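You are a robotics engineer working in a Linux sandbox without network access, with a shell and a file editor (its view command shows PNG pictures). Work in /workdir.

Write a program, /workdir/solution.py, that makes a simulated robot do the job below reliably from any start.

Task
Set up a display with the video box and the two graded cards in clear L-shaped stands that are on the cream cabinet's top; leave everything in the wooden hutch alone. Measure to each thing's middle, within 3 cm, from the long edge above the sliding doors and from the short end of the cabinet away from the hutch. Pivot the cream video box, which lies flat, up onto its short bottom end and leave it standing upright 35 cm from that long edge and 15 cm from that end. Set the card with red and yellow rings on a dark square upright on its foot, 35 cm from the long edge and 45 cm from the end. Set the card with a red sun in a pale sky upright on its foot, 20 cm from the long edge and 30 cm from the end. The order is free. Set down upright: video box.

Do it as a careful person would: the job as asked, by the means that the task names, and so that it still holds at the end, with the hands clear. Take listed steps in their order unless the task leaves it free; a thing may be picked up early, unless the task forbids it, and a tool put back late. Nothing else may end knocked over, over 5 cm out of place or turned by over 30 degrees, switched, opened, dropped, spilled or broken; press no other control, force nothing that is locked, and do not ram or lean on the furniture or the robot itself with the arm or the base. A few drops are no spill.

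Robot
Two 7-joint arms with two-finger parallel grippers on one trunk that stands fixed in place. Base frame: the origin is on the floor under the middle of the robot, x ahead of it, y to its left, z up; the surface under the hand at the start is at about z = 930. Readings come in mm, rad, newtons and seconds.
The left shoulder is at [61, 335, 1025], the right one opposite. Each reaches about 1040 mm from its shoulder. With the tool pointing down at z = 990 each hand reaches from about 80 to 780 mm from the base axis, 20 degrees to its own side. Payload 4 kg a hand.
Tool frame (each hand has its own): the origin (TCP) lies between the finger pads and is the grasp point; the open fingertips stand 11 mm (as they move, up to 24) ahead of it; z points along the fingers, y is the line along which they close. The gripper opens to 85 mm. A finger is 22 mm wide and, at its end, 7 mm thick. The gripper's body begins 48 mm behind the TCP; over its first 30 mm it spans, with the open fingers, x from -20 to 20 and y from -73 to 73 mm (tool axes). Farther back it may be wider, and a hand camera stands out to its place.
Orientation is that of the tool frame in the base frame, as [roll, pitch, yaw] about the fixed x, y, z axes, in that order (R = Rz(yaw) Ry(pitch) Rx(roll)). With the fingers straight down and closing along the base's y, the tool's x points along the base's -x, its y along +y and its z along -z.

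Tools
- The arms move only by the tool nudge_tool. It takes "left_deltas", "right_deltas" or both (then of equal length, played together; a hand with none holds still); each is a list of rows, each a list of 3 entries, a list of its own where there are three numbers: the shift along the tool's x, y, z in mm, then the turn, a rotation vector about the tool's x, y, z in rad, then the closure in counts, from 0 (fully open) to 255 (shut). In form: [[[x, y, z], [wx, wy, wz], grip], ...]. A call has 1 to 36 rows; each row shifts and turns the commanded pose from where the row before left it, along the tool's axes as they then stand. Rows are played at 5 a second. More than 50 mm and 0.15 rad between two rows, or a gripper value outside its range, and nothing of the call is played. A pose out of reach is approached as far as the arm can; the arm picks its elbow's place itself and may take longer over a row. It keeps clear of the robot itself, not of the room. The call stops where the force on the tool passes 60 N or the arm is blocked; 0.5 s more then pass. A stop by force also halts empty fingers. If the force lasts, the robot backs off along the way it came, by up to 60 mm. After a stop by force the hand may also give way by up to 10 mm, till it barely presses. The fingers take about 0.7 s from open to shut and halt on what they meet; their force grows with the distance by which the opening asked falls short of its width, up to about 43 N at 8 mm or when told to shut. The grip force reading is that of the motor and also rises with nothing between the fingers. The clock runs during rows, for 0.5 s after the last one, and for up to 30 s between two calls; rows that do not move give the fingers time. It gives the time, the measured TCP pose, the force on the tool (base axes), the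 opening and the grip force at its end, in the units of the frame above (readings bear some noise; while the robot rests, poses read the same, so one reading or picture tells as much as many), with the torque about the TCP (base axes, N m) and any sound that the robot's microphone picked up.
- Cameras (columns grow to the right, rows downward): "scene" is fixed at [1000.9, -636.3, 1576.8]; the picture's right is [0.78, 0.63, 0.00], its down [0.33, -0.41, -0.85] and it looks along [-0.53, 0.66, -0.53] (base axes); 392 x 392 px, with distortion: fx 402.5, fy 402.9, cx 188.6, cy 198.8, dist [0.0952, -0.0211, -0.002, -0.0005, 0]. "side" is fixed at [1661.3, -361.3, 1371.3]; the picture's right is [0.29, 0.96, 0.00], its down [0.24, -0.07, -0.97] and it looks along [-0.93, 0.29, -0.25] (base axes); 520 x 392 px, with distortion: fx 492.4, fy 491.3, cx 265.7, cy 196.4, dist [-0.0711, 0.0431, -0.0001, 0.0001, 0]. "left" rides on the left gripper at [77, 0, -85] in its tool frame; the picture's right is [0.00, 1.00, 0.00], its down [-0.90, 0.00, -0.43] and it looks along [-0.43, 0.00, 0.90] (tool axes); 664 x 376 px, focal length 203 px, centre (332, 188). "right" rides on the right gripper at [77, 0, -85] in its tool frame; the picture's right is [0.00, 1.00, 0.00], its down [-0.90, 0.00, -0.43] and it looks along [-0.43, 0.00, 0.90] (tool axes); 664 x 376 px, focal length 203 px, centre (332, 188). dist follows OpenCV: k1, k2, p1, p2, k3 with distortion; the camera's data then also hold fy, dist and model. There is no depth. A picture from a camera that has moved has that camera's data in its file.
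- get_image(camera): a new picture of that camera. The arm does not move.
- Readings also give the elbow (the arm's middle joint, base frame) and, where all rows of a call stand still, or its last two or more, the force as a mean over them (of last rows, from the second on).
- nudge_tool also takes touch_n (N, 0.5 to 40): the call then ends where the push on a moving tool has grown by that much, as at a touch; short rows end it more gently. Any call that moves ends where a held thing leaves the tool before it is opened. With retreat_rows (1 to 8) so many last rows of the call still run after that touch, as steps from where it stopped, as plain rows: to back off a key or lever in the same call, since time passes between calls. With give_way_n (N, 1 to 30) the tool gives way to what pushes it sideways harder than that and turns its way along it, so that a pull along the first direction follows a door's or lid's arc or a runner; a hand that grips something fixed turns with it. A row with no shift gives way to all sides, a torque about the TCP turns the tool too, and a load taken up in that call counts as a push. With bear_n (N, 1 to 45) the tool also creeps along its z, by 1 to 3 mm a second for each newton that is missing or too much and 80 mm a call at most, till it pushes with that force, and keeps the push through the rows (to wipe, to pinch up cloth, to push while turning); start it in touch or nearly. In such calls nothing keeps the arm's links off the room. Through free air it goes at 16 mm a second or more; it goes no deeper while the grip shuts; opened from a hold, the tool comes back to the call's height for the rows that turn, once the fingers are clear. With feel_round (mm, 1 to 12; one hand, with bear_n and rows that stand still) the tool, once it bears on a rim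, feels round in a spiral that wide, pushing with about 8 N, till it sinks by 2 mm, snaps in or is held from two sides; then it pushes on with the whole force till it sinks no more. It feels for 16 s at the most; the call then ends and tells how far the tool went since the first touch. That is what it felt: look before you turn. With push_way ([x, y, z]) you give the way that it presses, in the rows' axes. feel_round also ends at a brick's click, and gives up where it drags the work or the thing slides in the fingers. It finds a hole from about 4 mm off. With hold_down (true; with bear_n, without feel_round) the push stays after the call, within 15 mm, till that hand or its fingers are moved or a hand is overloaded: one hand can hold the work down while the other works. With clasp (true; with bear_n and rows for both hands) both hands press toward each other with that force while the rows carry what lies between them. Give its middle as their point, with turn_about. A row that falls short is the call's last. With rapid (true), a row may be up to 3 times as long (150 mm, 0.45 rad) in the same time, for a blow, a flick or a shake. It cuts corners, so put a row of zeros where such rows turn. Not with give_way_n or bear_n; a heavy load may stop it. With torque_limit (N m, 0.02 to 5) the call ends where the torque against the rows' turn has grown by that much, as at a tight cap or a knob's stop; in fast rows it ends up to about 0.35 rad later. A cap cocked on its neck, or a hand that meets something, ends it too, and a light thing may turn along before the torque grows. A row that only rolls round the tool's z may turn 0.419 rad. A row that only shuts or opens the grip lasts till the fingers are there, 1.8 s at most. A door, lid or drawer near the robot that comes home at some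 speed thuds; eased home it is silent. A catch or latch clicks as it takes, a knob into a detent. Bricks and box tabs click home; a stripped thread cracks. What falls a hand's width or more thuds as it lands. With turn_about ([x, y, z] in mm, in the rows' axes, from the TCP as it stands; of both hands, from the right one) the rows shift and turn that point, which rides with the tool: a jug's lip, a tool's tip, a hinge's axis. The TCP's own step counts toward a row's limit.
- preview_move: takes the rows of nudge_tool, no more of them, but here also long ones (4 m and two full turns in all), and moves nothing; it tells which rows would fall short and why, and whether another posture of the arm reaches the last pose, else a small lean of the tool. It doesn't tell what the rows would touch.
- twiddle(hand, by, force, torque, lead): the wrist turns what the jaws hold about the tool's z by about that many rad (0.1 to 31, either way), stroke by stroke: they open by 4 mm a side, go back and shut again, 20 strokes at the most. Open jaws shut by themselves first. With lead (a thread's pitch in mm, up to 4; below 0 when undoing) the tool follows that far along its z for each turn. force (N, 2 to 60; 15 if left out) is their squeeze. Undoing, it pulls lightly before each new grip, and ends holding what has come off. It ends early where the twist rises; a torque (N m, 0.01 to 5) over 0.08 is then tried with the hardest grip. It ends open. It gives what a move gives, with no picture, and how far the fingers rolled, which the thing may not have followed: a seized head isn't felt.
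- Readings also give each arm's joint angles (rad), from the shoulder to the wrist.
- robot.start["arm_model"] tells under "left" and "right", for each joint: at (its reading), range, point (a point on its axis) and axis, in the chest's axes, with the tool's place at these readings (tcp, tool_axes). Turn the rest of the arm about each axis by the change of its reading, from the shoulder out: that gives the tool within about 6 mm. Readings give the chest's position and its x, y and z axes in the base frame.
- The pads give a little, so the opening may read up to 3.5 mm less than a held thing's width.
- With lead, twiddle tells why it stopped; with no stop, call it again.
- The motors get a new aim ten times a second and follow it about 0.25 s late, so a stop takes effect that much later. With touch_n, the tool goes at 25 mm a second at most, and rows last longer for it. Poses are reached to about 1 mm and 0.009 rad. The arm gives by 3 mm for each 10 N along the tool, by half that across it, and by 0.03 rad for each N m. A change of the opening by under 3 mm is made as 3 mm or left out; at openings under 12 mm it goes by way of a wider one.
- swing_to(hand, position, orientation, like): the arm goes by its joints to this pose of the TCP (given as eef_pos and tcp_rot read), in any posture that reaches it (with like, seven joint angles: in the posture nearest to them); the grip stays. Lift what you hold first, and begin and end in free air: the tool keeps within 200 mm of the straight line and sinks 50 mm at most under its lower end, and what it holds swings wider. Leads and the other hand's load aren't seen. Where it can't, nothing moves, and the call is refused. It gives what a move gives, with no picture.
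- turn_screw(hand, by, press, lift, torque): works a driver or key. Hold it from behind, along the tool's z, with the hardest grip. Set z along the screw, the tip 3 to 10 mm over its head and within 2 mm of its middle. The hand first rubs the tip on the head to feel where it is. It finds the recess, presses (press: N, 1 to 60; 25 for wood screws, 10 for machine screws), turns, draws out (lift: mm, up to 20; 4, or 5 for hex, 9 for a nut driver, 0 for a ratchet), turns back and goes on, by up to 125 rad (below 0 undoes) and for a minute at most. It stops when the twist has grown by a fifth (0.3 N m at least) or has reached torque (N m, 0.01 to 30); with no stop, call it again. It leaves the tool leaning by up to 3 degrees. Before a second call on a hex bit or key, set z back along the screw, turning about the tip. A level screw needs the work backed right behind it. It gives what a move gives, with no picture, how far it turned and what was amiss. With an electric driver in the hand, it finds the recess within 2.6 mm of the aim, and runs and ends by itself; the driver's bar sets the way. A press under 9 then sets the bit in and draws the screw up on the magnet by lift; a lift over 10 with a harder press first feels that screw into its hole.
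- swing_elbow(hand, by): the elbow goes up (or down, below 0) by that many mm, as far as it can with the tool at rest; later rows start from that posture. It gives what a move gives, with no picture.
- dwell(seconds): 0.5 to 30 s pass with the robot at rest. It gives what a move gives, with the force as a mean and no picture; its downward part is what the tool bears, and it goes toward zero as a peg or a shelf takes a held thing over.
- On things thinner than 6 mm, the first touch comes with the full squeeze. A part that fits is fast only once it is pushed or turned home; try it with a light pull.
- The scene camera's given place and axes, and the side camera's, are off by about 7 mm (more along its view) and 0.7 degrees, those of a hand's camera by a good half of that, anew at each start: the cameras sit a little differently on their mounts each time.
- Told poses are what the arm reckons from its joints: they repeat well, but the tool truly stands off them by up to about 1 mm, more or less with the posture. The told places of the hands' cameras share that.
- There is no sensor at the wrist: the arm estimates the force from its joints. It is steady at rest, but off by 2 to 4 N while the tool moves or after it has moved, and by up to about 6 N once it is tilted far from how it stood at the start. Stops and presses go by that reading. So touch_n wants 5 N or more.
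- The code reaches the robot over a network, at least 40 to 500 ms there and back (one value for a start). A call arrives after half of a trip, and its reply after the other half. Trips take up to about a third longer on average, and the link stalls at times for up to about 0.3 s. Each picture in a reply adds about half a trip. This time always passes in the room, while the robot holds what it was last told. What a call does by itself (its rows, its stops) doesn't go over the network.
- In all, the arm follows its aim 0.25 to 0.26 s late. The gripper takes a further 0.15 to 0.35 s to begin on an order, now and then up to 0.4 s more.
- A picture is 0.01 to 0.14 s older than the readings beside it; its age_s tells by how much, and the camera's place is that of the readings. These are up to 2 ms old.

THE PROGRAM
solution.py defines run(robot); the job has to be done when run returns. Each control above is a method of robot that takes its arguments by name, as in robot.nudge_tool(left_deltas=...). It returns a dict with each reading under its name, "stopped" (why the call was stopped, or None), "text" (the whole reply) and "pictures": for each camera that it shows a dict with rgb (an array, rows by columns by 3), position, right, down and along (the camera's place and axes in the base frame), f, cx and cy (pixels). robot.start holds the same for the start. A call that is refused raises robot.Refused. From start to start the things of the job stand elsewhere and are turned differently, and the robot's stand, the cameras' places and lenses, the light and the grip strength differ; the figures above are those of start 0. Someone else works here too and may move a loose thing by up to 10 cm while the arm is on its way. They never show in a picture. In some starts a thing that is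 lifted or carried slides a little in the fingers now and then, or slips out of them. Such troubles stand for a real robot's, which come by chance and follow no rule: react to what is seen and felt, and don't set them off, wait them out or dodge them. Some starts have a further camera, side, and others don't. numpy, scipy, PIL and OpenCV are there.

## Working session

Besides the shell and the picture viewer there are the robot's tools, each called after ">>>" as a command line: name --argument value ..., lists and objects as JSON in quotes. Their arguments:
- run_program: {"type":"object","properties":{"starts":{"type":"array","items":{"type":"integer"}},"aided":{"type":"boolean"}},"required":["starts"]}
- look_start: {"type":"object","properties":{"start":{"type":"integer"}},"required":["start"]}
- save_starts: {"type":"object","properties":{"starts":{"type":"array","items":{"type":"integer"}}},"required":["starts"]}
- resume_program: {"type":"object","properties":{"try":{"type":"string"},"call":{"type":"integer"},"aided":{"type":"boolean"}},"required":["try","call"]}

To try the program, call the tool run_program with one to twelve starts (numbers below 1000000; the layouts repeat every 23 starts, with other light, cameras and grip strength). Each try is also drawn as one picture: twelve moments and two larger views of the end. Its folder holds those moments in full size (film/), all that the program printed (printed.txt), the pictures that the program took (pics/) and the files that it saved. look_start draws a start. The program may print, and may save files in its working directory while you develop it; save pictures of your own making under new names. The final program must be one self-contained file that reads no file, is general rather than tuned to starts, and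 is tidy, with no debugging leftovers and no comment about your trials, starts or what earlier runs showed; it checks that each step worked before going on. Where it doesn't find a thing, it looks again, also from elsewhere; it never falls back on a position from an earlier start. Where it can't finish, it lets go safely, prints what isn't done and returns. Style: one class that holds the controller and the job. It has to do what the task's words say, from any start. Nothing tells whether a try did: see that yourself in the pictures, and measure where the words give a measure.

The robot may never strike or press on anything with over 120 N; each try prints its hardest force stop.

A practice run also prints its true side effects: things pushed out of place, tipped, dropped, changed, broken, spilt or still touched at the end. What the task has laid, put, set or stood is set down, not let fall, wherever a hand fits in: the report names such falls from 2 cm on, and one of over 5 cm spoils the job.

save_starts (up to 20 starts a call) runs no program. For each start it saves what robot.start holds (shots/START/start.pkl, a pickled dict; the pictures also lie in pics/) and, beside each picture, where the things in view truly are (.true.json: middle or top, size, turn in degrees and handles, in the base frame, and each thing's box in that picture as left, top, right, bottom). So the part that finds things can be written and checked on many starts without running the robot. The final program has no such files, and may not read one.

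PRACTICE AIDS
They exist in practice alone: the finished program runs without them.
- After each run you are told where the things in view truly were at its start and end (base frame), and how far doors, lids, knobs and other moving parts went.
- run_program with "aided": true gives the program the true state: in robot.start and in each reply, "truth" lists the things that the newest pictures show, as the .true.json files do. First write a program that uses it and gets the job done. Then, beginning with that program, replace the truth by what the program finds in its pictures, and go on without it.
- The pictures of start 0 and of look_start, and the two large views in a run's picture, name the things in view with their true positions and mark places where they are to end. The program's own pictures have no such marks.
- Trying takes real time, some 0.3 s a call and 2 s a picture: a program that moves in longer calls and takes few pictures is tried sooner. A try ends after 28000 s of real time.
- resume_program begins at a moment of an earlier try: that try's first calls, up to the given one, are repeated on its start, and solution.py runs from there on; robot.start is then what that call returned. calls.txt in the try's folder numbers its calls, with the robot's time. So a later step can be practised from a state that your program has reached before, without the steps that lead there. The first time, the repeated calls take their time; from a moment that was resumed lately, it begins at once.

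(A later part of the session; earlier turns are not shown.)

```bash
cd /workdir && wc -l src/* *.py && cat src/a_head.py src/b_motion.py
```

```text
    76 src/a_head.py
   311 src/b_motion.py
    39 src/c_truth.py
   127 src/d_plan.py
   116 src/e_job.py
    79 src/z_dev.py
    23 cov.py
    34 data.py
    21 events.py
    17 faces.py
    27 feas.py
    25 geo1.py
    14 geo2.py
    13 geo3.py
    13 geo4.py
    33 kin.py
    32 lib.py
    13 mont.py
    28 off1.py
    17 off2.py
     8 off3.py
    17 off4.py
   113 see1.py
   134 see2.py
   748 solution.py
   661 solution_aided_v1.py
    12 t1.py
    23 t2.py
    30 t3.py
    12 tab.py
  2816 total
"""Set up a display on the cream cabinet: stand the video box up and place the two cards.

Lengths are in mm, angles in rad, and poses are 4 x 4 matrices in the base frame. A thing's
own frame has its origin under its middle as it stands, x across it, y to its back, z up.
"""
import cv2
import numpy as np
from scipy.spatial.transform import Rotation

X, Y, Z = 0, 1, 2
HANDS = ("left", "right")
BOX, RINGS, SUN = "video box", "rings card", "sun card"
# Distances from the long edge above the doors and from the end away from the hutch.
GOALS = {BOX: (350.0, 150.0), RINGS: (350.0, 450.0), SUN: (200.0, 300.0)}

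TOP = 930.0                          # height of the cabinet's top
DEPTH, FREE_LENGTH = 550.0, 670.0    # its depth, and its length up to the hutch
BOX_SIZE = (105.0, 26.0, 190.0)
SLAB_SIZE = (80.0, 6.0, 135.0)       # a card in its case
FOOT_SIZE = (60.0, 70.0, 3.0)        # the foot of its stand

LIFT = 14.0       # things are carried this far above the top
HOVER = 90.0      # the hand stops this far short of a standing thing to look at it
OVERHANG = 35.0   # how far the box has to stick out for a finger to get under it

# Hand, place of its camera and point looked at, measured from the cabinet's corner.
VIEWS = [("right", (-40, 130, 380), (170, 180, 0)), ("right", (250, 20, 340), (230, 380, 0)),
         ("right", (330, 220, 330), (470, 400, 0)), ("left", (-20, 470, 370), (220, 400, 0)),
         ("left", (260, 470, 350), (380, 300, 0))]


def shift(x=0.0, y=0.0, z=0.0):
    """Translations; the arguments may be arrays."""
    x, y, z = np.broadcast_arrays(x, y, z)
    pose = np.tile(np.eye(4), x.shape + (1, 1))
    pose[..., 0, 3], pose[..., 1, 3], pose[..., 2, 3] = x, y, z
    return pose


def turn(axis, angle):
    """Rotations about a coordinate axis; the angle may be an array."""
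    angle = np.asarray(angle, float)
    pose = np.tile(np.eye(4), angle.shape + (1, 1))
    i, j = (axis + 1) % 3, (axis + 2) % 3
    pose[..., i, i] = pose[..., j, j] = np.cos(angle)
    pose[..., j, i], pose[..., i, j] = np.sin(angle), -np.sin(angle)
    return pose


def apply(pose, points):
    """Points (k, 3) moved by poses (..., 4, 4), as (..., k, 3)."""
    return np.asarray(points) @ np.swapaxes(pose[..., :3, :3], -1, -2) + pose[..., None, :3, 3]


def unit(vectors):
    return vectors / np.maximum(np.linalg.norm(vectors, axis=-1, keepdims=True), 1e-9)


def combos(*axes):
    """All combinations of the values along the axes, as one flat array for each axis."""
    return [grid.ravel() for grid in np.meshgrid(*axes, indexing="ij")]


def wrap(angle):
    return (angle + np.pi) % (2 * np.pi) - np.pi


def heading(pose):
    return np.arctan2(pose[..., 1, 0], pose[..., 0, 0])


SLAB = shift(0, -10, 3) @ turn(X, np.radians(-10))   # the slab leans back on its foot
FLAT = shift(0, 95, 13) @ turn(X, np.pi / 2)         # the box lying, its middle over the origin
CAMERA = shift(77, 0, -85)                           # a hand's camera in the tool frame


class DisplayJob:
    """The controller of both arms, and the job that it does with them."""

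    def __init__(self, robot):
        self.robot = robot
        self.state = dict(robot.start)
        self.random = np.random.default_rng(0)
        self.arms = {hand: self.read_arm(hand) for hand in HANDS}
        self.grip = dict.fromkeys(HANDS, 0)
        self.corner = None    # frame at the corner from which the goals are measured
        self.things = {}      # name -> pose, for what has been seen
        self.clutter = []     # blocks round whatever else stands on the top
        self.rest = {hand: self.rest_posture(hand) for hand in HANDS}

    # ---------------------------------------------------------------- arm model

    def read_arm(self, hand):
        model = self.state["arm_model"][hand]
        chest = shift(*self.state["chest position"])
        chest[:3, :3] = np.array(self.state["chest axes"]).T
        tool = shift(*model["tcp"])
        tool[:3, :3] = Rotation.from_matrix(np.array(model["tool_axes"]).T).as_matrix()
        low, high = np.array(model["range"]).T
        low[3] += 0.2   # the elbow is never stretched straight
        return {"at": np.array(model["at"]), "low": low, "high": high, "tool": chest @ tool,
                "point": apply(chest, model["point"]),
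                "axis": unit(np.array(model["axis"]) @ chest[:3, :3].T)}

    def forward(self, hand, q):
        """Tool poses, joint points and joint axes for postures (n, 7)."""
        arm = self.arms[hand]
        spin, offset = np.tile(np.eye(3), (len(q), 1, 1)), np.zeros((len(q), 3))
        points, axes = [], []
        for point, axis, angle in zip(arm["point"], arm["axis"], (q - arm["at"]).T):
            points.append(spin @ point + offset)
            axes.append(spin @ axis)
            skew, angle = np.cross(np.eye(3), axis), angle[:, None, None]
            spin = spin @ (np.eye(3) + np.sin(angle) * skew + (1 - np.cos(angle)) * (skew @ skew))
            offset = points[-1] - spin @ point
        moved = shift(*offset.T)
        moved[:, :3, :3] = spin
        return moved @ arm["tool"], np.stack(points, 1), np.stack(axes, 1)

    def inverse(self, hand, targets, q, rounds, margin=0.0):
        """Postures for the targets by least joint motion from q, and their errors in mm."""
        arm, lever = self.arms[hand], 300.0
        low, high = arm["low"] + margin, arm["high"] - margin
        for done in range(rounds + 1):
            tool, points, axes = self.forward(hand, q)
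            spin = targets[..., :3, :3] @ np.swapaxes(tool[:, :3, :3], 1, 2)
            sine = (spin[:, [2, 0, 1], [1, 2, 0]] - spin[:, [1, 2, 0], [2, 0, 1]]) / 2
            angle = np.arctan2(np.linalg.norm(sine, axis=1), (np.trace(spin, 0, 1, 2) - 1) / 2)
            error = np.c_[(targets[..., :3, 3] - tool[:, :3, 3]) / lever, unit(sine) * angle[:, None]]
            if done == rounds:
                return q, np.linalg.norm(error, axis=1) * lever
            effect = np.concatenate([np.cross(axes, tool[:, None, :3, 3] - points) / lever, axes], 2)
            pull = (effect @ error[..., None])[..., 0]
            effect[((q >= high) & (pull > 0)) | ((q <= low) & (pull < 0))] = 0
            normal = np.swapaxes(effect, 1, 2) @ effect + 1e-3 * np.eye(6)
            step = (effect @ np.linalg.solve(normal, error[..., None]))[..., 0]
            step /= np.maximum(1, np.abs(step).max(1, keepdims=True) / 0.4)
            q = np.clip(q + step, low, high)

    def postures(self, hand, targets, tries):
        """Assorted postures that reach the targets, and the index of the target of each."""
        wrists = apply(targets, [[0, 0, -310]])[:, 0]
        span = np.linalg.norm(wrists - self.arms[hand]["point"][1], axis=1)
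        index = np.repeat(np.flatnonzero((span > 250) & (span < 732)), tries)
        seeds = self.random.uniform([-1.6, 0.0, -1.4, 0.6, -2.0, -1.5, -2.8],
                                    [1.6, 1.2, 1.4, 2.0, 2.0, 1.9, 2.8], (len(index), 7))
        q, error = self.inverse(hand, targets[index], seeds, 25, margin=0.13)
        return q[error < 1], index[error < 1]

    def rest_posture(self, hand):
        """The hand drawn back in front of its own shoulder, pointing down."""
        side = 1 if hand == "left" else -1
        target = shift(200, 360 * side, 1190) @ turn(Z, 0.6 * side) @ turn(Y, np.pi)
        return self.inverse(hand, target, np.array([[0, 0, 0, 1.5, 0, 1.6, 2.4]]), 40, 0.2)[0][0]

    # ---------------------------------------------------------------- clearance

    @staticmethod
    def block(frame, low, high, radius=0.0):
        """A box between two corners in a frame, grown by a radius."""
        low, high = np.array(low, float), np.array(high, float)
        return frame @ shift(*(low + high) / 2), (high - low) / 2, radius

    @classmethod
    def rod(cls, start, end, radius):
        along = np.subtract(end, start)
        frame = (shift(*start) @ turn(Z, np.arctan2(along[1], along[0]))
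                 @ turn(Y, np.arctan2(np.hypot(*along[:2]), along[2])))
        return cls.block(frame, (0, 0, 0), (0, 0, np.linalg.norm(along)), radius)

    @classmethod
    def solid(cls, frame, size):
        """A block of this size that stands on the origin of the frame."""
        return cls.block(frame, (-size[0] / 2, -size[1] / 2, 0), (size[0] / 2, size[1] / 2, size[2]))

    @classmethod
    def shape(cls, name, pose):
        if name == BOX:
            return [cls.solid(pose, BOX_SIZE)]
        return [cls.solid(pose @ SLAB, SLAB_SIZE), cls.solid(pose, FOOT_SIZE)]

    @staticmethod
    def distance(points, blocks):
        """Distance from each point to the nearest block."""
        flat = points.reshape(-1, 3)
        nearest = np.full(len(flat), 1e4)
        for frame, half, radius in blocks:
            beyond = np.maximum(np.abs((flat - frame[:3, 3]) @ frame[:3, :3]) - half, 0)
            nearest = np.minimum(nearest, np.sqrt(np.einsum("ij,ij->i", beyond, beyond)) - radius)
        return nearest.reshape(points.shape[:-1])

    def loose_blocks(self, without=None):
        return self.clutter + [block for name, pose in self.things.items() if name != without
                               for block in self.shape(name, pose)]

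    def obstacles(self, hand, without=None, other_q=None):
        """All that this arm must keep off; the other arm is taken to be at rest."""
        other = HANDS[1 - HANDS.index(hand)]
        tool, points, _ = self.forward(other, (self.rest[other] if other_q is None else other_q)[None])
        base, shoulder, _, elbow, _, wrist, _ = points[0]
        blocks = [self.block(np.eye(4), (-140, -460, 0), (150, 460, 740)),       # platform
                  self.rod((-60, 0, 740), (-60, 0, 1500), 25),                   # mast
                  self.block(np.eye(4), (-110, -120, 1460), (0, 120, 1580)),     # head
                  self.block(np.eye(4), (-900, -900, 0), (-330, 900, 2000)),     # the room behind
                  self.rod(base * [1, 1, 0], shoulder, 55), self.rod(shoulder, elbow, 55),
                  self.rod(elbow, wrist, 55), self.rod(wrist, apply(tool[0], [[0, 0, -60]])[0], 100)]
        if self.corner is not None:
            blocks += [self.block(self.corner, (0, 0, -TOP), (DEPTH, 2000, 0)),
                       self.block(self.corner, (60, FREE_LENGTH, 0), (270, 2000, 900), 5),
                       self.block(self.corner, (60, FREE_LENGTH + 20, 0), (390, 2000, 900), 5)]
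        return blocks + self.loose_blocks(without)

    def slack(self, hand, q, blocks, opening=85.0):
        """Room in mm that the postures leave beyond the safety margins of the arm's parts."""
        tool, points, _ = self.forward(hand, q)
        pad, tip = opening / 2 + 5, 23 - 12 * (opening / 85) ** 2
        # Balls round the hand: x, y, z, radius with margin, and how much a free mm counts there.
        parts = [(0, 0, -80, 42, 2), (-8, 0, -108, 56, 2), (86, 0, -102, 36, 1), (55, 0, -118, 28, 1),
                 (0, 0, -155, 52, 1), (0, 0, -200, 54, 1), (0, 0, -250, 60, 1)]
        for side in (-1, 1):
            parts += [(0, side * pad, tip - 11, 11, 4), (0, side * pad, tip - 28, 13, 3),
                      (0, side * (pad + 9), tip - 52, 23, 2), (0, side * 54, -75, 29, 2),
                      (58, side * 25, -160, 35, 1)]
        parts = np.array(parts, float)
        share = np.array([0.25, 0.5, 0.75, 1.0])[:, None]
        shoulder, elbow, wrist = (points[:, None, joint] for joint in (1, 3, 5))
        centres = np.concatenate([shoulder + share * (elbow - shoulder), elbow + share * (wrist - elbow),
                                  apply(tool, parts[:, :3])], 1)
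        radii = np.r_[70, 70, 75, 82, 72, 68, 66, 66, parts[:, 3]]
        room = ((self.distance(centres, blocks) - radii) * np.r_[np.ones(8), parts[:, 4]]).min(1)
        base, joint = self.arms[hand]["point"][:2]
        column = self.distance(centres[:, 6:], [self.rod(base * [1, 1, 0], joint, 55)]) - radii[6:]
        upper = np.linalg.norm(centres[:, 8:, None] - centres[:, None, :3], axis=3) - radii[8:, None] - 60
        return np.minimum(room, np.minimum(column.min(1), upper.min((1, 2))))

    def strain(self, hand, q, blocks, opening=85.0):
        """How awkward the postures are: 0 if roomy, infinite if too tight to use."""
        arm = self.arms[hand]
        play = np.minimum(q - arm["low"], arm["high"] - q).min(1)
        room = self.slack(hand, q, blocks, opening)
        cost = 8 * np.clip(0.3 - play, 0, None) + np.clip(1 - room / 30, 0, None) ** 2 * 3
        return np.where((play < 0.07) | (room < 0), np.inf, cost)

    def rehearse(self, hand, q, paths, blocks, opening=85.0):
        """Follow tool paths (n, k, 4, 4) as the arm would: last postures and worst strains."""
        q, worst = q.copy(), np.zeros(len(q))
        for step in range(paths.shape[1]):
            alive = np.flatnonzero(np.isfinite(worst))
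            moved, error = self.inverse(hand, paths[alive, step], q[alive], 3)
            lost = (error > 1.5) | (np.abs(moved - q[alive]).max(1, initial=0) > 0.6)
            cost = np.where(lost, np.inf, self.strain(hand, moved, blocks, opening))
            q[alive], worst[alive] = moved, np.maximum(worst[alive], cost)
        return q, worst

    # ---------------------------------------------------------------- moving

    def tool(self, hand):
        pose = shift(*self.state[hand + "_eef_pos"])
        pose[:3, :3] = Rotation.from_euler("xyz", self.state[hand + "_tcp_rot"]).as_matrix()
        return pose

    def joints(self, hand):
        return np.array(self.state[hand + "_joint angles"])

    def width(self, hand):
        return self.state[hand + "_grip_width"]

    def rows(self, hand, poses, stride):
        """Rows that lead the tool through the poses, at most stride mm at a time."""
        rows, now = [], self.tool(hand)
        for pose in poses:
            gap = np.linalg.inv(now) @ pose
            spin = Rotation.from_matrix(gap[:3, :3]).as_rotvec()
            count = int(max(np.linalg.norm(gap[:3, 3]) / stride, np.linalg.norm(spin) * 250 / stride)) + 1
            for done in range(count):
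                step = Rotation.from_rotvec(-spin * done / count).apply(gap[:3, 3] / count)
                rows.append([step.tolist(), (spin / count).tolist(), self.grip[hand]])
            now = pose
        return rows

    def follow(self, hand, poses, stride=20.0, **options):
        """Move the tool through the poses; False if it was stopped or fell short."""
        poses = list(poses)
        while poses:
            count = len(poses)
            while count > 1 and len(self.rows(hand, poses[:count], stride)) > 36:
                count -= 1
            rows = self.rows(hand, poses[:count], stride)
            self.state.update(self.robot.nudge_tool(**{hand + "_deltas": rows[:36]}, **options))
            if self.state["stopped"]:
                return False
            if len(rows) <= 36:
                if np.linalg.norm(self.tool(hand)[:3, 3] - poses[count - 1][:3, 3]) > 8:
                    return False
                poses = poses[count:]
        return True

    def jaws(self, hand, *openings):
        """Bring the fingers to these openings, one after the other."""
        counts = [int(np.clip(round((85.5 - opening) / 0.336), 0, 255)) for opening in openings]
        rows = [[[0, 0, 0], [0, 0, 0], count] for count in counts + counts[-1:]]
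        self.grip[hand] = counts[-1]
        self.state.update(self.robot.nudge_tool(**{hand + "_deltas": rows}))

    def route(self, hand, goal):
        """A clear way in joint space from the present posture to the goal, or None."""
        other = HANDS[1 - HANDS.index(hand)]
        start, arm = self.joints(hand), self.arms[hand]
        blocks = self.obstacles(hand, other_q=self.joints(other))
        ends = np.array([start, goal])
        at_ends = self.slack(hand, ends, blocks)

        def free(a, b):
            q = np.linspace(a, b, int(np.abs(b - a).max() / 0.04) + 2)
            away = np.abs(q[:, None] - ends).max(2)
            wanted = np.minimum(35, (at_ends - 2 + 40 * away).min(1))
            return (self.slack(hand, q, blocks) >= wanted).all()

        trees = [[[start]], [[goal]]]   # each branch is a whole way from its root
        way = [start, goal] if free(start, goal) else None
        for attempt in range(1500):
            if way:
                break
            aim = self.random.permutation(np.array([start, goal, self.rest[hand]]))[:2]
            aim = aim[0] + self.random.random() * (aim[1] - aim[0]) + self.random.normal(0, 0.5, 7)
            aim = np.clip(aim, arm["low"] + 0.15, arm["high"] - 0.15)
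            grown, opposite = trees[attempt % 2], trees[1 - attempt % 2]
            branch = min(grown, key=lambda known: np.linalg.norm(known[-1] - aim))
            aim = branch[-1] + (aim - branch[-1]) * min(1, 0.8 / np.linalg.norm(aim - branch[-1]))
            if free(branch[-1], aim):
                grown.append(branch + [aim])
                partner = min(opposite, key=lambda known: np.linalg.norm(known[-1] - aim))
                if free(aim, partner[-1]):
                    way = (grown[-1] + partner[::-1])[::1 - 2 * (attempt % 2)]
        if not way:
            return None
        short = [0]
        while short[-1] < len(way) - 1:
            later = (k for k in range(len(way) - 1, short[-1] + 1, -1) if free(way[short[-1]], way[k]))
            short.append(next(later, short[-1] + 1))
        return [way[k] for k in short]

    def travel(self, hand, goal):
        """Take the empty hand to a posture in short swings along a checked way."""
        for _ in range(4):
            if np.abs(self.joints(hand) - goal).max() < 0.03:
                return True
            way = self.route(hand, goal)
            if way is None:
                return False
            hops = [q for a, b in zip(way, way[1:])
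                    for q in np.linspace(a, b, int(np.abs(b - a).max() / 0.8) + 2)[1:]]
            for q in hops:
                pose = self.forward(hand, q[None])[0][0]
                try:
                    self.state.update(self.robot.swing_to(
                        hand=hand, position=pose[:3, 3].tolist(), like=q.tolist(),
                        orientation=Rotation.from_matrix(pose[:3, :3]).as_euler("xyz").tolist()))
                except self.robot.Refused:
                    break
                if self.state["stopped"] or np.abs(self.joints(hand) - q).max() > 0.2:
                    break
            else:
                return True
        return False

    def bring(self, hand, goal):
        """Draw the other arm back, then take this one to the posture."""
        other = HANDS[1 - HANDS.index(hand)]
        return self.travel(other, self.rest[other]) and self.travel(hand, goal)

    def effort(self, hand, q):
        """Cost of getting to the postures and back to rest."""
        return 0.1 * (np.linalg.norm(q - self.joints(hand), axis=1) + np.linalg.norm(q - self.rest[hand], axis=1))

    def aim(self, hand, place, target):
        """Take a hand's camera near a place and point it at a target, the fingers out of the way."""
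        places = place + self.random.normal(0, 1, (120, 3)) * np.linspace(5, 60, 120)[:, None]
        sight = target - places
        roll = self.random.choice([0, np.pi], len(places)) + self.random.normal(0, 0.5, len(places))
        tools = (shift(*places.T) @ turn(Z, np.arctan2(sight[:, 1], sight[:, 0]))
                 @ turn(Y, np.arccos(unit(sight)[:, 2])) @ turn(Z, roll) @ turn(Y, 0.15) @ np.linalg.inv(CAMERA))
        q, k = self.postures(hand, tools, 5)
        cost = (self.strain(hand, q, self.obstacles(hand)) + 2 * self.effort(hand, q)
                + np.linalg.norm(places - place, axis=1)[k] / 50 + np.abs(np.sin(roll[k])))
        return any(self.bring(hand, q[n]) for n in np.argsort(cost)[:3] if np.isfinite(cost[n]))
```

```bash
cd /workdir && cat src/c_truth.py src/d_plan.py src/e_job.py src/z_dev.py
```

```text
    def snap(self, camera):
        self.from_truth(self.robot.get_image(camera=camera)["truth"])

    def from_truth(self, truth):
        cards = sorted([t for t in truth if "card" in t["name"]], key=lambda t: t["centre"][0])
        for t in truth:
            T = shift(*t.get("centre", [0, 0])[:2], TOP) @ turn(Z, np.radians(t["yaw"]))
            if t["name"] == "video box":
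                self.things[BOX] = T @ FLAT if t["tilt"] > 45 else T
            if t["name"] == "trinket box":
                self.clutter = [self.solid(T, (50, 65, 62))]
            if t["name"] == "cream cabinet top":
                self.corner = shift(t["top"][0] - 275, t["top"][1] - 280, TOP)
            if "card" in t["name"]:
                if t["tilt"] > 30:
                    T = T @ FLAT
                if SUN in self.things and RINGS in self.things:
                    n = min((RINGS, SUN), key=lambda n: np.linalg.norm(self.things[n][:2, 3] - T[:2, 3]))
                elif len(cards) == 2:
                    n = RINGS if t is cards[0] else SUN
                else:
                    continue
                self.things[n] = T

    def survey(self):
        if self.corner is None:
            self.from_truth(self.state["truth"])
        for hand, place, target in VIEWS[:5]:
            if self.aim(hand, *apply(self.corner, [place, target])):
                self.snap(hand)
            else:
                print("no view", place)
        return True

    def confirm(self, name, hand):
        before = self.things[name]
        self.snap(hand)
        return (np.linalg.norm(self.middle(name, before) - self.middle(name, self.things[name])) < 15
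                and abs(wrap(heading(before) - heading(self.things[name]))) < 0.25)
    # ---------------------------------------------------------------- planning

    @staticmethod
    def lies_flat(pose):
        return pose[2, 2] < 0.7

    @staticmethod
    def middle(name, pose):
        return apply(pose, [[0, 0, BOX_SIZE[2] / 2 if name == BOX else 0]])[0]

    def on_top(self, points):
        """Base-frame points as distances from the long edge and from the end."""
        return apply(np.linalg.inv(self.corner), points)[..., :2]

    def footroom(self, name, spots):
        """Room round a standing thing at spots (..., 2), however it is turned."""
        heights = np.array([5.0, 70.0, 130.0]) + TOP
        points = np.stack(np.broadcast_arrays(spots[..., :1], spots[..., 1:], heights), -1)
        return self.distance(points, self.loose_blocks(name)).min(-1) - (55 if name == BOX else 47)

    def lanes(self, name, start, end):
        """Ways (k, 2) across the top that keep a carried thing off the others, best first."""
        across, along = combos(np.arange(40, DEPTH - 30, 30), np.arange(40, FREE_LENGTH - 80, 30))
        vias = np.r_[[(start + end) / 2], apply(self.corner, np.c_[across, along, 0 * along])[:, :2]]
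        share = np.linspace(0, 1, 9)[1:, None]
        ways = np.concatenate([start + share * (vias[:, None] - start),
                               vias[:, None] + share * (end - vias[:, None])], 1)
        room = self.footroom(name, ways)
        length = np.linalg.norm(vias - start, axis=1) + np.linalg.norm(vias - end, axis=1)
        cost = length + 0.2 * (np.clip(40 - room, 0, None) ** 2).sum(1)
        cost[room.min(1) < min(10, self.footroom(name, start) - 1)] = np.inf
        chosen = []
        for index in np.argsort(cost):
            if np.isfinite(cost[index]) and all(np.linalg.norm(vias[index] - vias[k]) > 120 for k in chosen):
                chosen.append(index)
        return ways[chosen[:3]]

    @staticmethod
    def upper_grasps(name, tilt, roll):
        """Tool poses in a standing thing's frame that pinch its faces, tilted in their plane."""
        frame, size = (np.eye(4), BOX_SIZE) if name == BOX else (SLAB, SLAB_SIZE)
        aside = (size[0] / 2 - 22) * np.clip(tilt / 0.9, -1, 1)
        return frame @ shift(aside, 0, size[2] - 28) @ turn(Y, np.pi + tilt) @ turn(Z, roll)

    def plan_carry(self, name, spot):
        """The easiest grasp and way that take a standing thing to a spot, or None.

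        A card too far off to be met squarely is taken with the fingers askew: it turns on
        its foot as they shut.
        """
        pose, thickness = self.things[name], (BOX_SIZE if name == BOX else SLAB_SIZE)[1]
        if self.footroom(name, spot) < 12:
            return None
        lanes = self.lanes(name, pose[:2, 3], spot)
        back = shift(z=-np.linspace(0, HOVER, 4))
        for skews in ([0.0], [-0.45, -0.25, 0.25, 0.45], [-0.85, -0.65, 0.65, 0.85])[:1 if name == BOX else 3]:
            skew, tilt, roll = combos(skews, np.radians(np.arange(-75, 76, 15)), [0, np.pi])
            grasps = self.upper_grasps(name, tilt, roll)
            pinch = apply(pose, grasps[:, :3, 3]).T
            held = shift(*pinch) @ turn(Z, skew) @ shift(*-pinch) @ pose
            for lane in lanes:
                plans = []
                for hand in HANDS:
                    blocks = self.obstacles(hand, without=name)
                    q, k = self.postures(hand, held @ grasps, 24 // len(skews))
                    hover, cost = self.rehearse(hand, q, (held @ grasps)[k, None] @ back, blocks)
                    liking = self.effort(hand, hover) + 3 * np.abs(skew[k]) + 0.8 * tilt[k] ** 2
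                    best = np.argsort(cost + liking)[:min(70, np.isfinite(cost).sum())]
                    n, swivel = combos(best, np.radians(np.arange(-120, 121, 20)))
                    yaws = heading(held[k[n]])[:, None] + swivel[:, None] * np.linspace(0, 1, len(lane) + 1)[1:]
                    path = shift(*lane.T, TOP + LIFT) @ turn(Z, yaws) @ grasps[k[n], None]
                    path = np.concatenate([shift(z=LIFT) @ (held @ grasps)[k[n], None], path], 1)
                    last, carrying = self.rehearse(hand, q[n], path, blocks, thickness)
                    leaving = self.rehearse(hand, last, shift(z=-LIFT) @ path[:, -1:] @ back, blocks)[1]
                    total = np.max([cost[n], carrying, leaving], 0) + liking[n] + 0.4 * np.abs(swivel)
                    if np.isfinite(total).any():
                        m = np.argmin(total)
                        plans.append({"cost": total[m], "hand": hand, "hover": hover[n[m]], "path": path[m],
                                      "grasp": (held @ grasps)[k[n[m]]], "hold": grasps[k[n[m]]]})
                if plans:
                    return min(plans, key=lambda plan: plan["cost"])
        return None

    def overhang(self, pose, aside=0.0):
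        """How far the flat box's top end sticks out over the long edge."""
        aside = np.atleast_1d(aside)
        return -self.on_top(apply(pose, np.c_[aside, 0 * aside, 0 * aside + BOX_SIZE[2]]))[:, 0]

    def plan_pivot(self):
        """A grasp on the flat box's overhanging end and a way to tip it up on its far edge.

        Where the arm cannot follow otherwise, that edge also slides along the top.
        """
        pose, (_, thickness, length) = self.things[BOX], BOX_SIZE
        tilt, aside, roll = combos(np.radians(np.arange(-60, 61, 10)), [-30.0, 0.0, 30.0], [0, np.pi])
        grasps = shift(aside, 0, length) @ turn(Y, np.pi + tilt) @ turn(Z, roll)
        corners = self.on_top(apply(pose @ grasps, [[-11, 0, 23], [11, 0, 23]]))[..., 0].max(1)
        inward = self.corner[:3, 0] @ -pose[:3, 2]
        depth = np.minimum((-5 - corners) / max(inward, 0.1), 14)
        usable = (depth > -1) & (inward > 0.6) & (np.abs(aside) + 23 * np.abs(np.sin(tilt)) < 48)
        grasps, tilt, aside = (shift(z=-depth) @ grasps)[usable], tilt[usable], aside[usable]
        share = np.linspace(0, 1, 16)
        tipped = shift(y=-thickness / 2) @ turn(X, -np.pi / 2 * share) @ shift(y=thickness / 2)
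        clear = shift(z=depth[usable] + 24) @ grasps
        away = np.concatenate([pose @ grasps[:, None], pose @ tipped[:8] @ clear[:, None]], 1)
        back = shift(z=-np.linspace(0, HOVER, 4))
        plans = []
        for hand in HANDS:
            blocks = self.obstacles(hand, without=BOX)
            q, k = self.postures(hand, away[:, 0], 16)
            hover, cost = self.rehearse(hand, q, away[k], blocks)
            liking = self.effort(hand, hover) + 0.01 * np.abs(aside[k]) + 0.1 * (14 - depth[usable][k])
            best = np.argsort(cost + liking)[:min(150, np.isfinite(cost).sum())]
            n, slide, swivel = combos(best, [0.0, 60.0], np.radians([-60, -30, 0, 20, 40, 60, 80]))
            boxes = pose @ shift(z=slide[:, None] * share ** 2) @ turn(Y, swivel[:, None] * share ** 2) @ tipped
            path = boxes @ grasps[k[n], None]
            last, tipping = self.rehearse(hand, q[n], path, blocks, thickness)
            leaving = self.rehearse(hand, last, path[:, -1:] @ back, blocks)[1]
            total = np.max([cost[n], tipping, leaving], 0) + liking[n] + slide / 50 + 0.5 * np.abs(swivel)
            rim = apply(boxes, np.c_[tuple(combos([-52, 0, 52], [-13, 13], [0, 60, 120, 190]))])
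            total[self.distance(rim, self.loose_blocks(BOX)).min((1, 2)) < 8] = np.inf
            if np.isfinite(total).any():
                m = np.argmin(total)
                plans.append({"cost": total[m], "hand": hand, "hover": hover[n[m]], "path": path[m],
                              "approach": away[k[n[m]], ::-1], "hold": grasps[k[n[m]]]})
        return min(plans, key=lambda plan: plan["cost"], default=None)


    # ---------------------------------------------------------------- handling

    def holds(self, hand, name):
        thickness = (BOX_SIZE if name == BOX else SLAB_SIZE)[1]
        return thickness - 4.5 < self.width(hand) < thickness + 5 and self.state[hand + "_finger_force"] > 8

    def take(self, hand, name):
        """Shut the fingers in stages, so that the thing lines up between them."""
        self.jaws(hand, *([45, 32, 17] if name == BOX else [45, 28, 18, 0]))
        return self.holds(hand, name)

    def set_down(self, hand, height):
        """Lower the tool to this height, or until it has twice felt the top bear what it holds."""
        stops = [np.inf]
        for _ in range(4):
            pose = self.tool(hand)
            pose[2, 3] = min(height - 2, pose[2, 3])
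            if self.follow(hand, [pose], 2.5, touch_n=10) or stops[-1] - self.tool(hand)[2, 3] < 2:
                return
            stops.append(self.tool(hand)[2, 3])

    def let_go(self, hand):
        """Ease the grip so that the thing settles between the fingers, then open and back away."""
        self.jaws(hand, *np.minimum(self.width(hand) + np.array([7, 15, 85]), 85))
        return self.follow(hand, [self.tool(hand) @ shift(z=-HOVER)], 15)

    def carry(self, name, plan):
        """Move a standing thing as planned; True once it is seen standing where it was put."""
        hand, seen = plan["hand"], self.things[name]
        if not self.bring(hand, plan["hover"]) or not self.confirm(name, hand):
            return False
        grasp = self.things[name] @ np.linalg.inv(seen) @ plan["grasp"]
        done = (self.follow(hand, [grasp @ shift(z=-HOVER), grasp @ shift(z=-55)], 15)
                and self.follow(hand, [grasp], 6, touch_n=12)
                and self.confirm(name, hand) and self.take(hand, name))
        if done:
            done = self.follow(hand, [shift(z=LIFT) @ grasp, *plan["path"][1:]], 10) and self.holds(hand, name)
            if self.holds(hand, name):
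                self.set_down(hand, grasp[2, 3])
                self.things[name] = self.tool(hand) @ np.linalg.inv(plan["hold"])
        return self.let_go(hand) and done and self.confirm(name, hand)

    def pivot(self, plan):
        """Tip the flat box up on its bottom edge; True once it is seen standing."""
        hand, seen = plan["hand"], self.things[BOX]
        if not self.bring(hand, plan["hover"]) or not self.confirm(BOX, hand):
            return False
        moved = self.things[BOX] @ np.linalg.inv(seen)
        approach, path = moved @ plan["approach"], moved @ plan["path"]
        if not (self.follow(hand, approach[:-3], 15) and self.follow(hand, approach[-3:], 6, touch_n=12)
                and self.confirm(BOX, hand) and self.take(hand, BOX)):
            self.jaws(hand, 85)
            self.follow(hand, approach[-2::-1], 15)
            return False
        done = self.follow(hand, path, 12) and self.holds(hand, BOX)
        if done:
            self.set_down(hand, path[-1][2, 3])
            self.things[BOX] = self.tool(hand) @ np.linalg.inv(plan["hold"])
        return self.let_go(hand) and done and self.confirm(BOX, hand)

    # ---------------------------------------------------------------- the job

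    def goal(self, name):
        return apply(self.corner, [[*GOALS[name], 0]])[0, :2]

    def placed(self, name):
        pose = self.things.get(name)
        return (pose is not None and not self.lies_flat(pose)
                and np.linalg.norm(pose[:2, 3] - self.goal(name)) < 18)

    def missing(self):
        return [name for name in GOALS if not self.placed(name)]

    def spare_spots(self, name):
        """Roomy places to put a thing for the time being, away from where the others belong."""
        across, along = combos(np.arange(70, DEPTH - 100, 40), np.arange(70, FREE_LENGTH - 130, 40))
        spots = apply(self.corner, np.c_[across, along, 0 * along])[:, :2]
        taken = np.array([self.goal(other) for other in GOALS if other != name] + [self.things[name][:2, 3]])
        spots = spots[(self.footroom(name, spots) > 50) & (np.linalg.norm(spots[:, None] - taken, axis=2).min(1) > 110)]
        detour = np.linalg.norm(spots - taken[-1], axis=1) + np.linalg.norm(spots - self.goal(name), axis=1)
        return spots[np.argsort(detour)[:12:3]]

    def step(self):
        """Do the next move that can be planned; False if there is none or it went wrong."""
        names = [name for name in self.missing() if name in self.things]
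        standing = [name for name in names if not self.lies_flat(self.things[name])]
        if BOX in names and BOX not in standing:
            plan = self.plan_pivot()
            if plan:
                return self.pivot(plan)
        moves = [(name, self.goal(name)) for name in standing]
        moves += [(name, spot) for name in standing[::-1] for spot in self.spare_spots(name)]
        for name, spot in moves:
            plan = self.plan_carry(name, spot)
            if plan:
                return self.carry(name, plan)
        return False

    def work(self):
        """Survey and work by turns, until a survey shows everything in its place."""
        for _ in range(6):
            self.survey()
            if not self.missing():
                break
            for _ in range(8):
                if not self.missing() or not self.step():
                    break
        for hand in HANDS:
            self.travel(hand, self.rest[hand])
        for name in self.missing():
            print("Not done: the", name, "does not stand in its place.")


def run(robot):
    DisplayJob(robot).work()


# ======================= development layer (never part of the final file)
import pickle, time, traceback
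WATCH = ("video box", "graded trading card", "trinket box", "cream cabinet top")


class Spy:
    def __init__(self, robot):
        self._r, self.start, self.Refused = robot, robot.start, robot.Refused
        self.log, self.tag, self.job, self.n = [], "", None, 0
        self.log.append(dict(call="start", n=0, tag="start", pics=robot.start.get("pictures"), clock=0,
                             truth=[t for t in robot.start.get("truth") or [] if t["name"] in WATCH]))

    def __getattr__(self, name):
        f = getattr(self._r, name)

        def call(**kw):
            self.n += 1
            try:
                r = f(**kw)
            except self.Refused as e:
                print("   refused", name, str(e)[:200])
                raise
            j = self.job
            self.log.append(dict(call=name, n=self.n, tag=self.tag, kw=kw, pics=r.get("pictures"), clock=r.get("clock"),
                                 truth=[t for t in r.get("truth") or [] if t["name"] in WATCH],
                                 state={k: v for k, v in r.items() if k not in ("pictures", "truth", "arm_model")},
                                 things=dict(j.things) if j else None, corner=j.corner if j else None))
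            if r.get("stopped"):
                print("   STOP", self.n, name, r["stopped"][:150])
            return r
        return call


def traced(name):
    f = getattr(DisplayJob, name)

    def g(self, *a, **k):
        spy = self.robot
        old = spy.tag
        spy.tag = (old + "/" + name + ":" + ",".join(x for x in a if isinstance(x, str)))
        t0 = time.time()
        r = f(self, *a, **k)
        spy.tag = old
        s = self.state
        hand = next((x for x in a if isinstance(x, str) and x in HANDS), None)
        extra = ""
        if hand:
            extra = f" p={s[hand + '_eef_pos']} F={s[hand + '_contact_force']} w={self.width(hand)} g={s[hand + '_finger_force']}"
        if isinstance(r, dict):
            res = f"{r.get('hand')} cost {r.get('cost', 0):.2f}"
        else:
            res = str(r)[:80]
        print(f"[{s['clock']:.0f}s #{spy.n}] {'  ' * old.count('/')}{name} {[x for x in a if isinstance(x, str)]} -> {res}{extra} ({time.time() - t0:.0f}s)")
        if name in ("survey", "confirm"):
            print("        corner", self.corner[:2, 3].round(1), np.degrees(heading(self.corner)).round(1),
                  {n: (self.middle(n, p).round().tolist(), round(float(np.degrees(heading(p)))), "flat" * bool(self.lies_flat(p)))
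                   for n, p in self.things.items()})
            tr = next((e["truth"] for e in spy.log[::-1] if e["truth"]), [])
            if tr:
                print("        truth ", [(t["name"][:5], t.get("centre"), t["yaw"], t.get("tilt")) for t in tr if "centre" in t])
        return r
    setattr(DisplayJob, name, g)


for _n in ("survey", "confirm", "carry", "pivot", "take", "set_down", "let_go", "plan_carry", "plan_pivot", "plan_push", "push",
           "find_cabinet"):
    if hasattr(DisplayJob, _n):
        traced(_n)


def run(robot):
    spy = Spy(robot)
    try:
        spy.job = DisplayJob(spy)
        spy.job.work()
    finally:
        pickle.dump(spy.log, open("log.pkl", "wb"))
```

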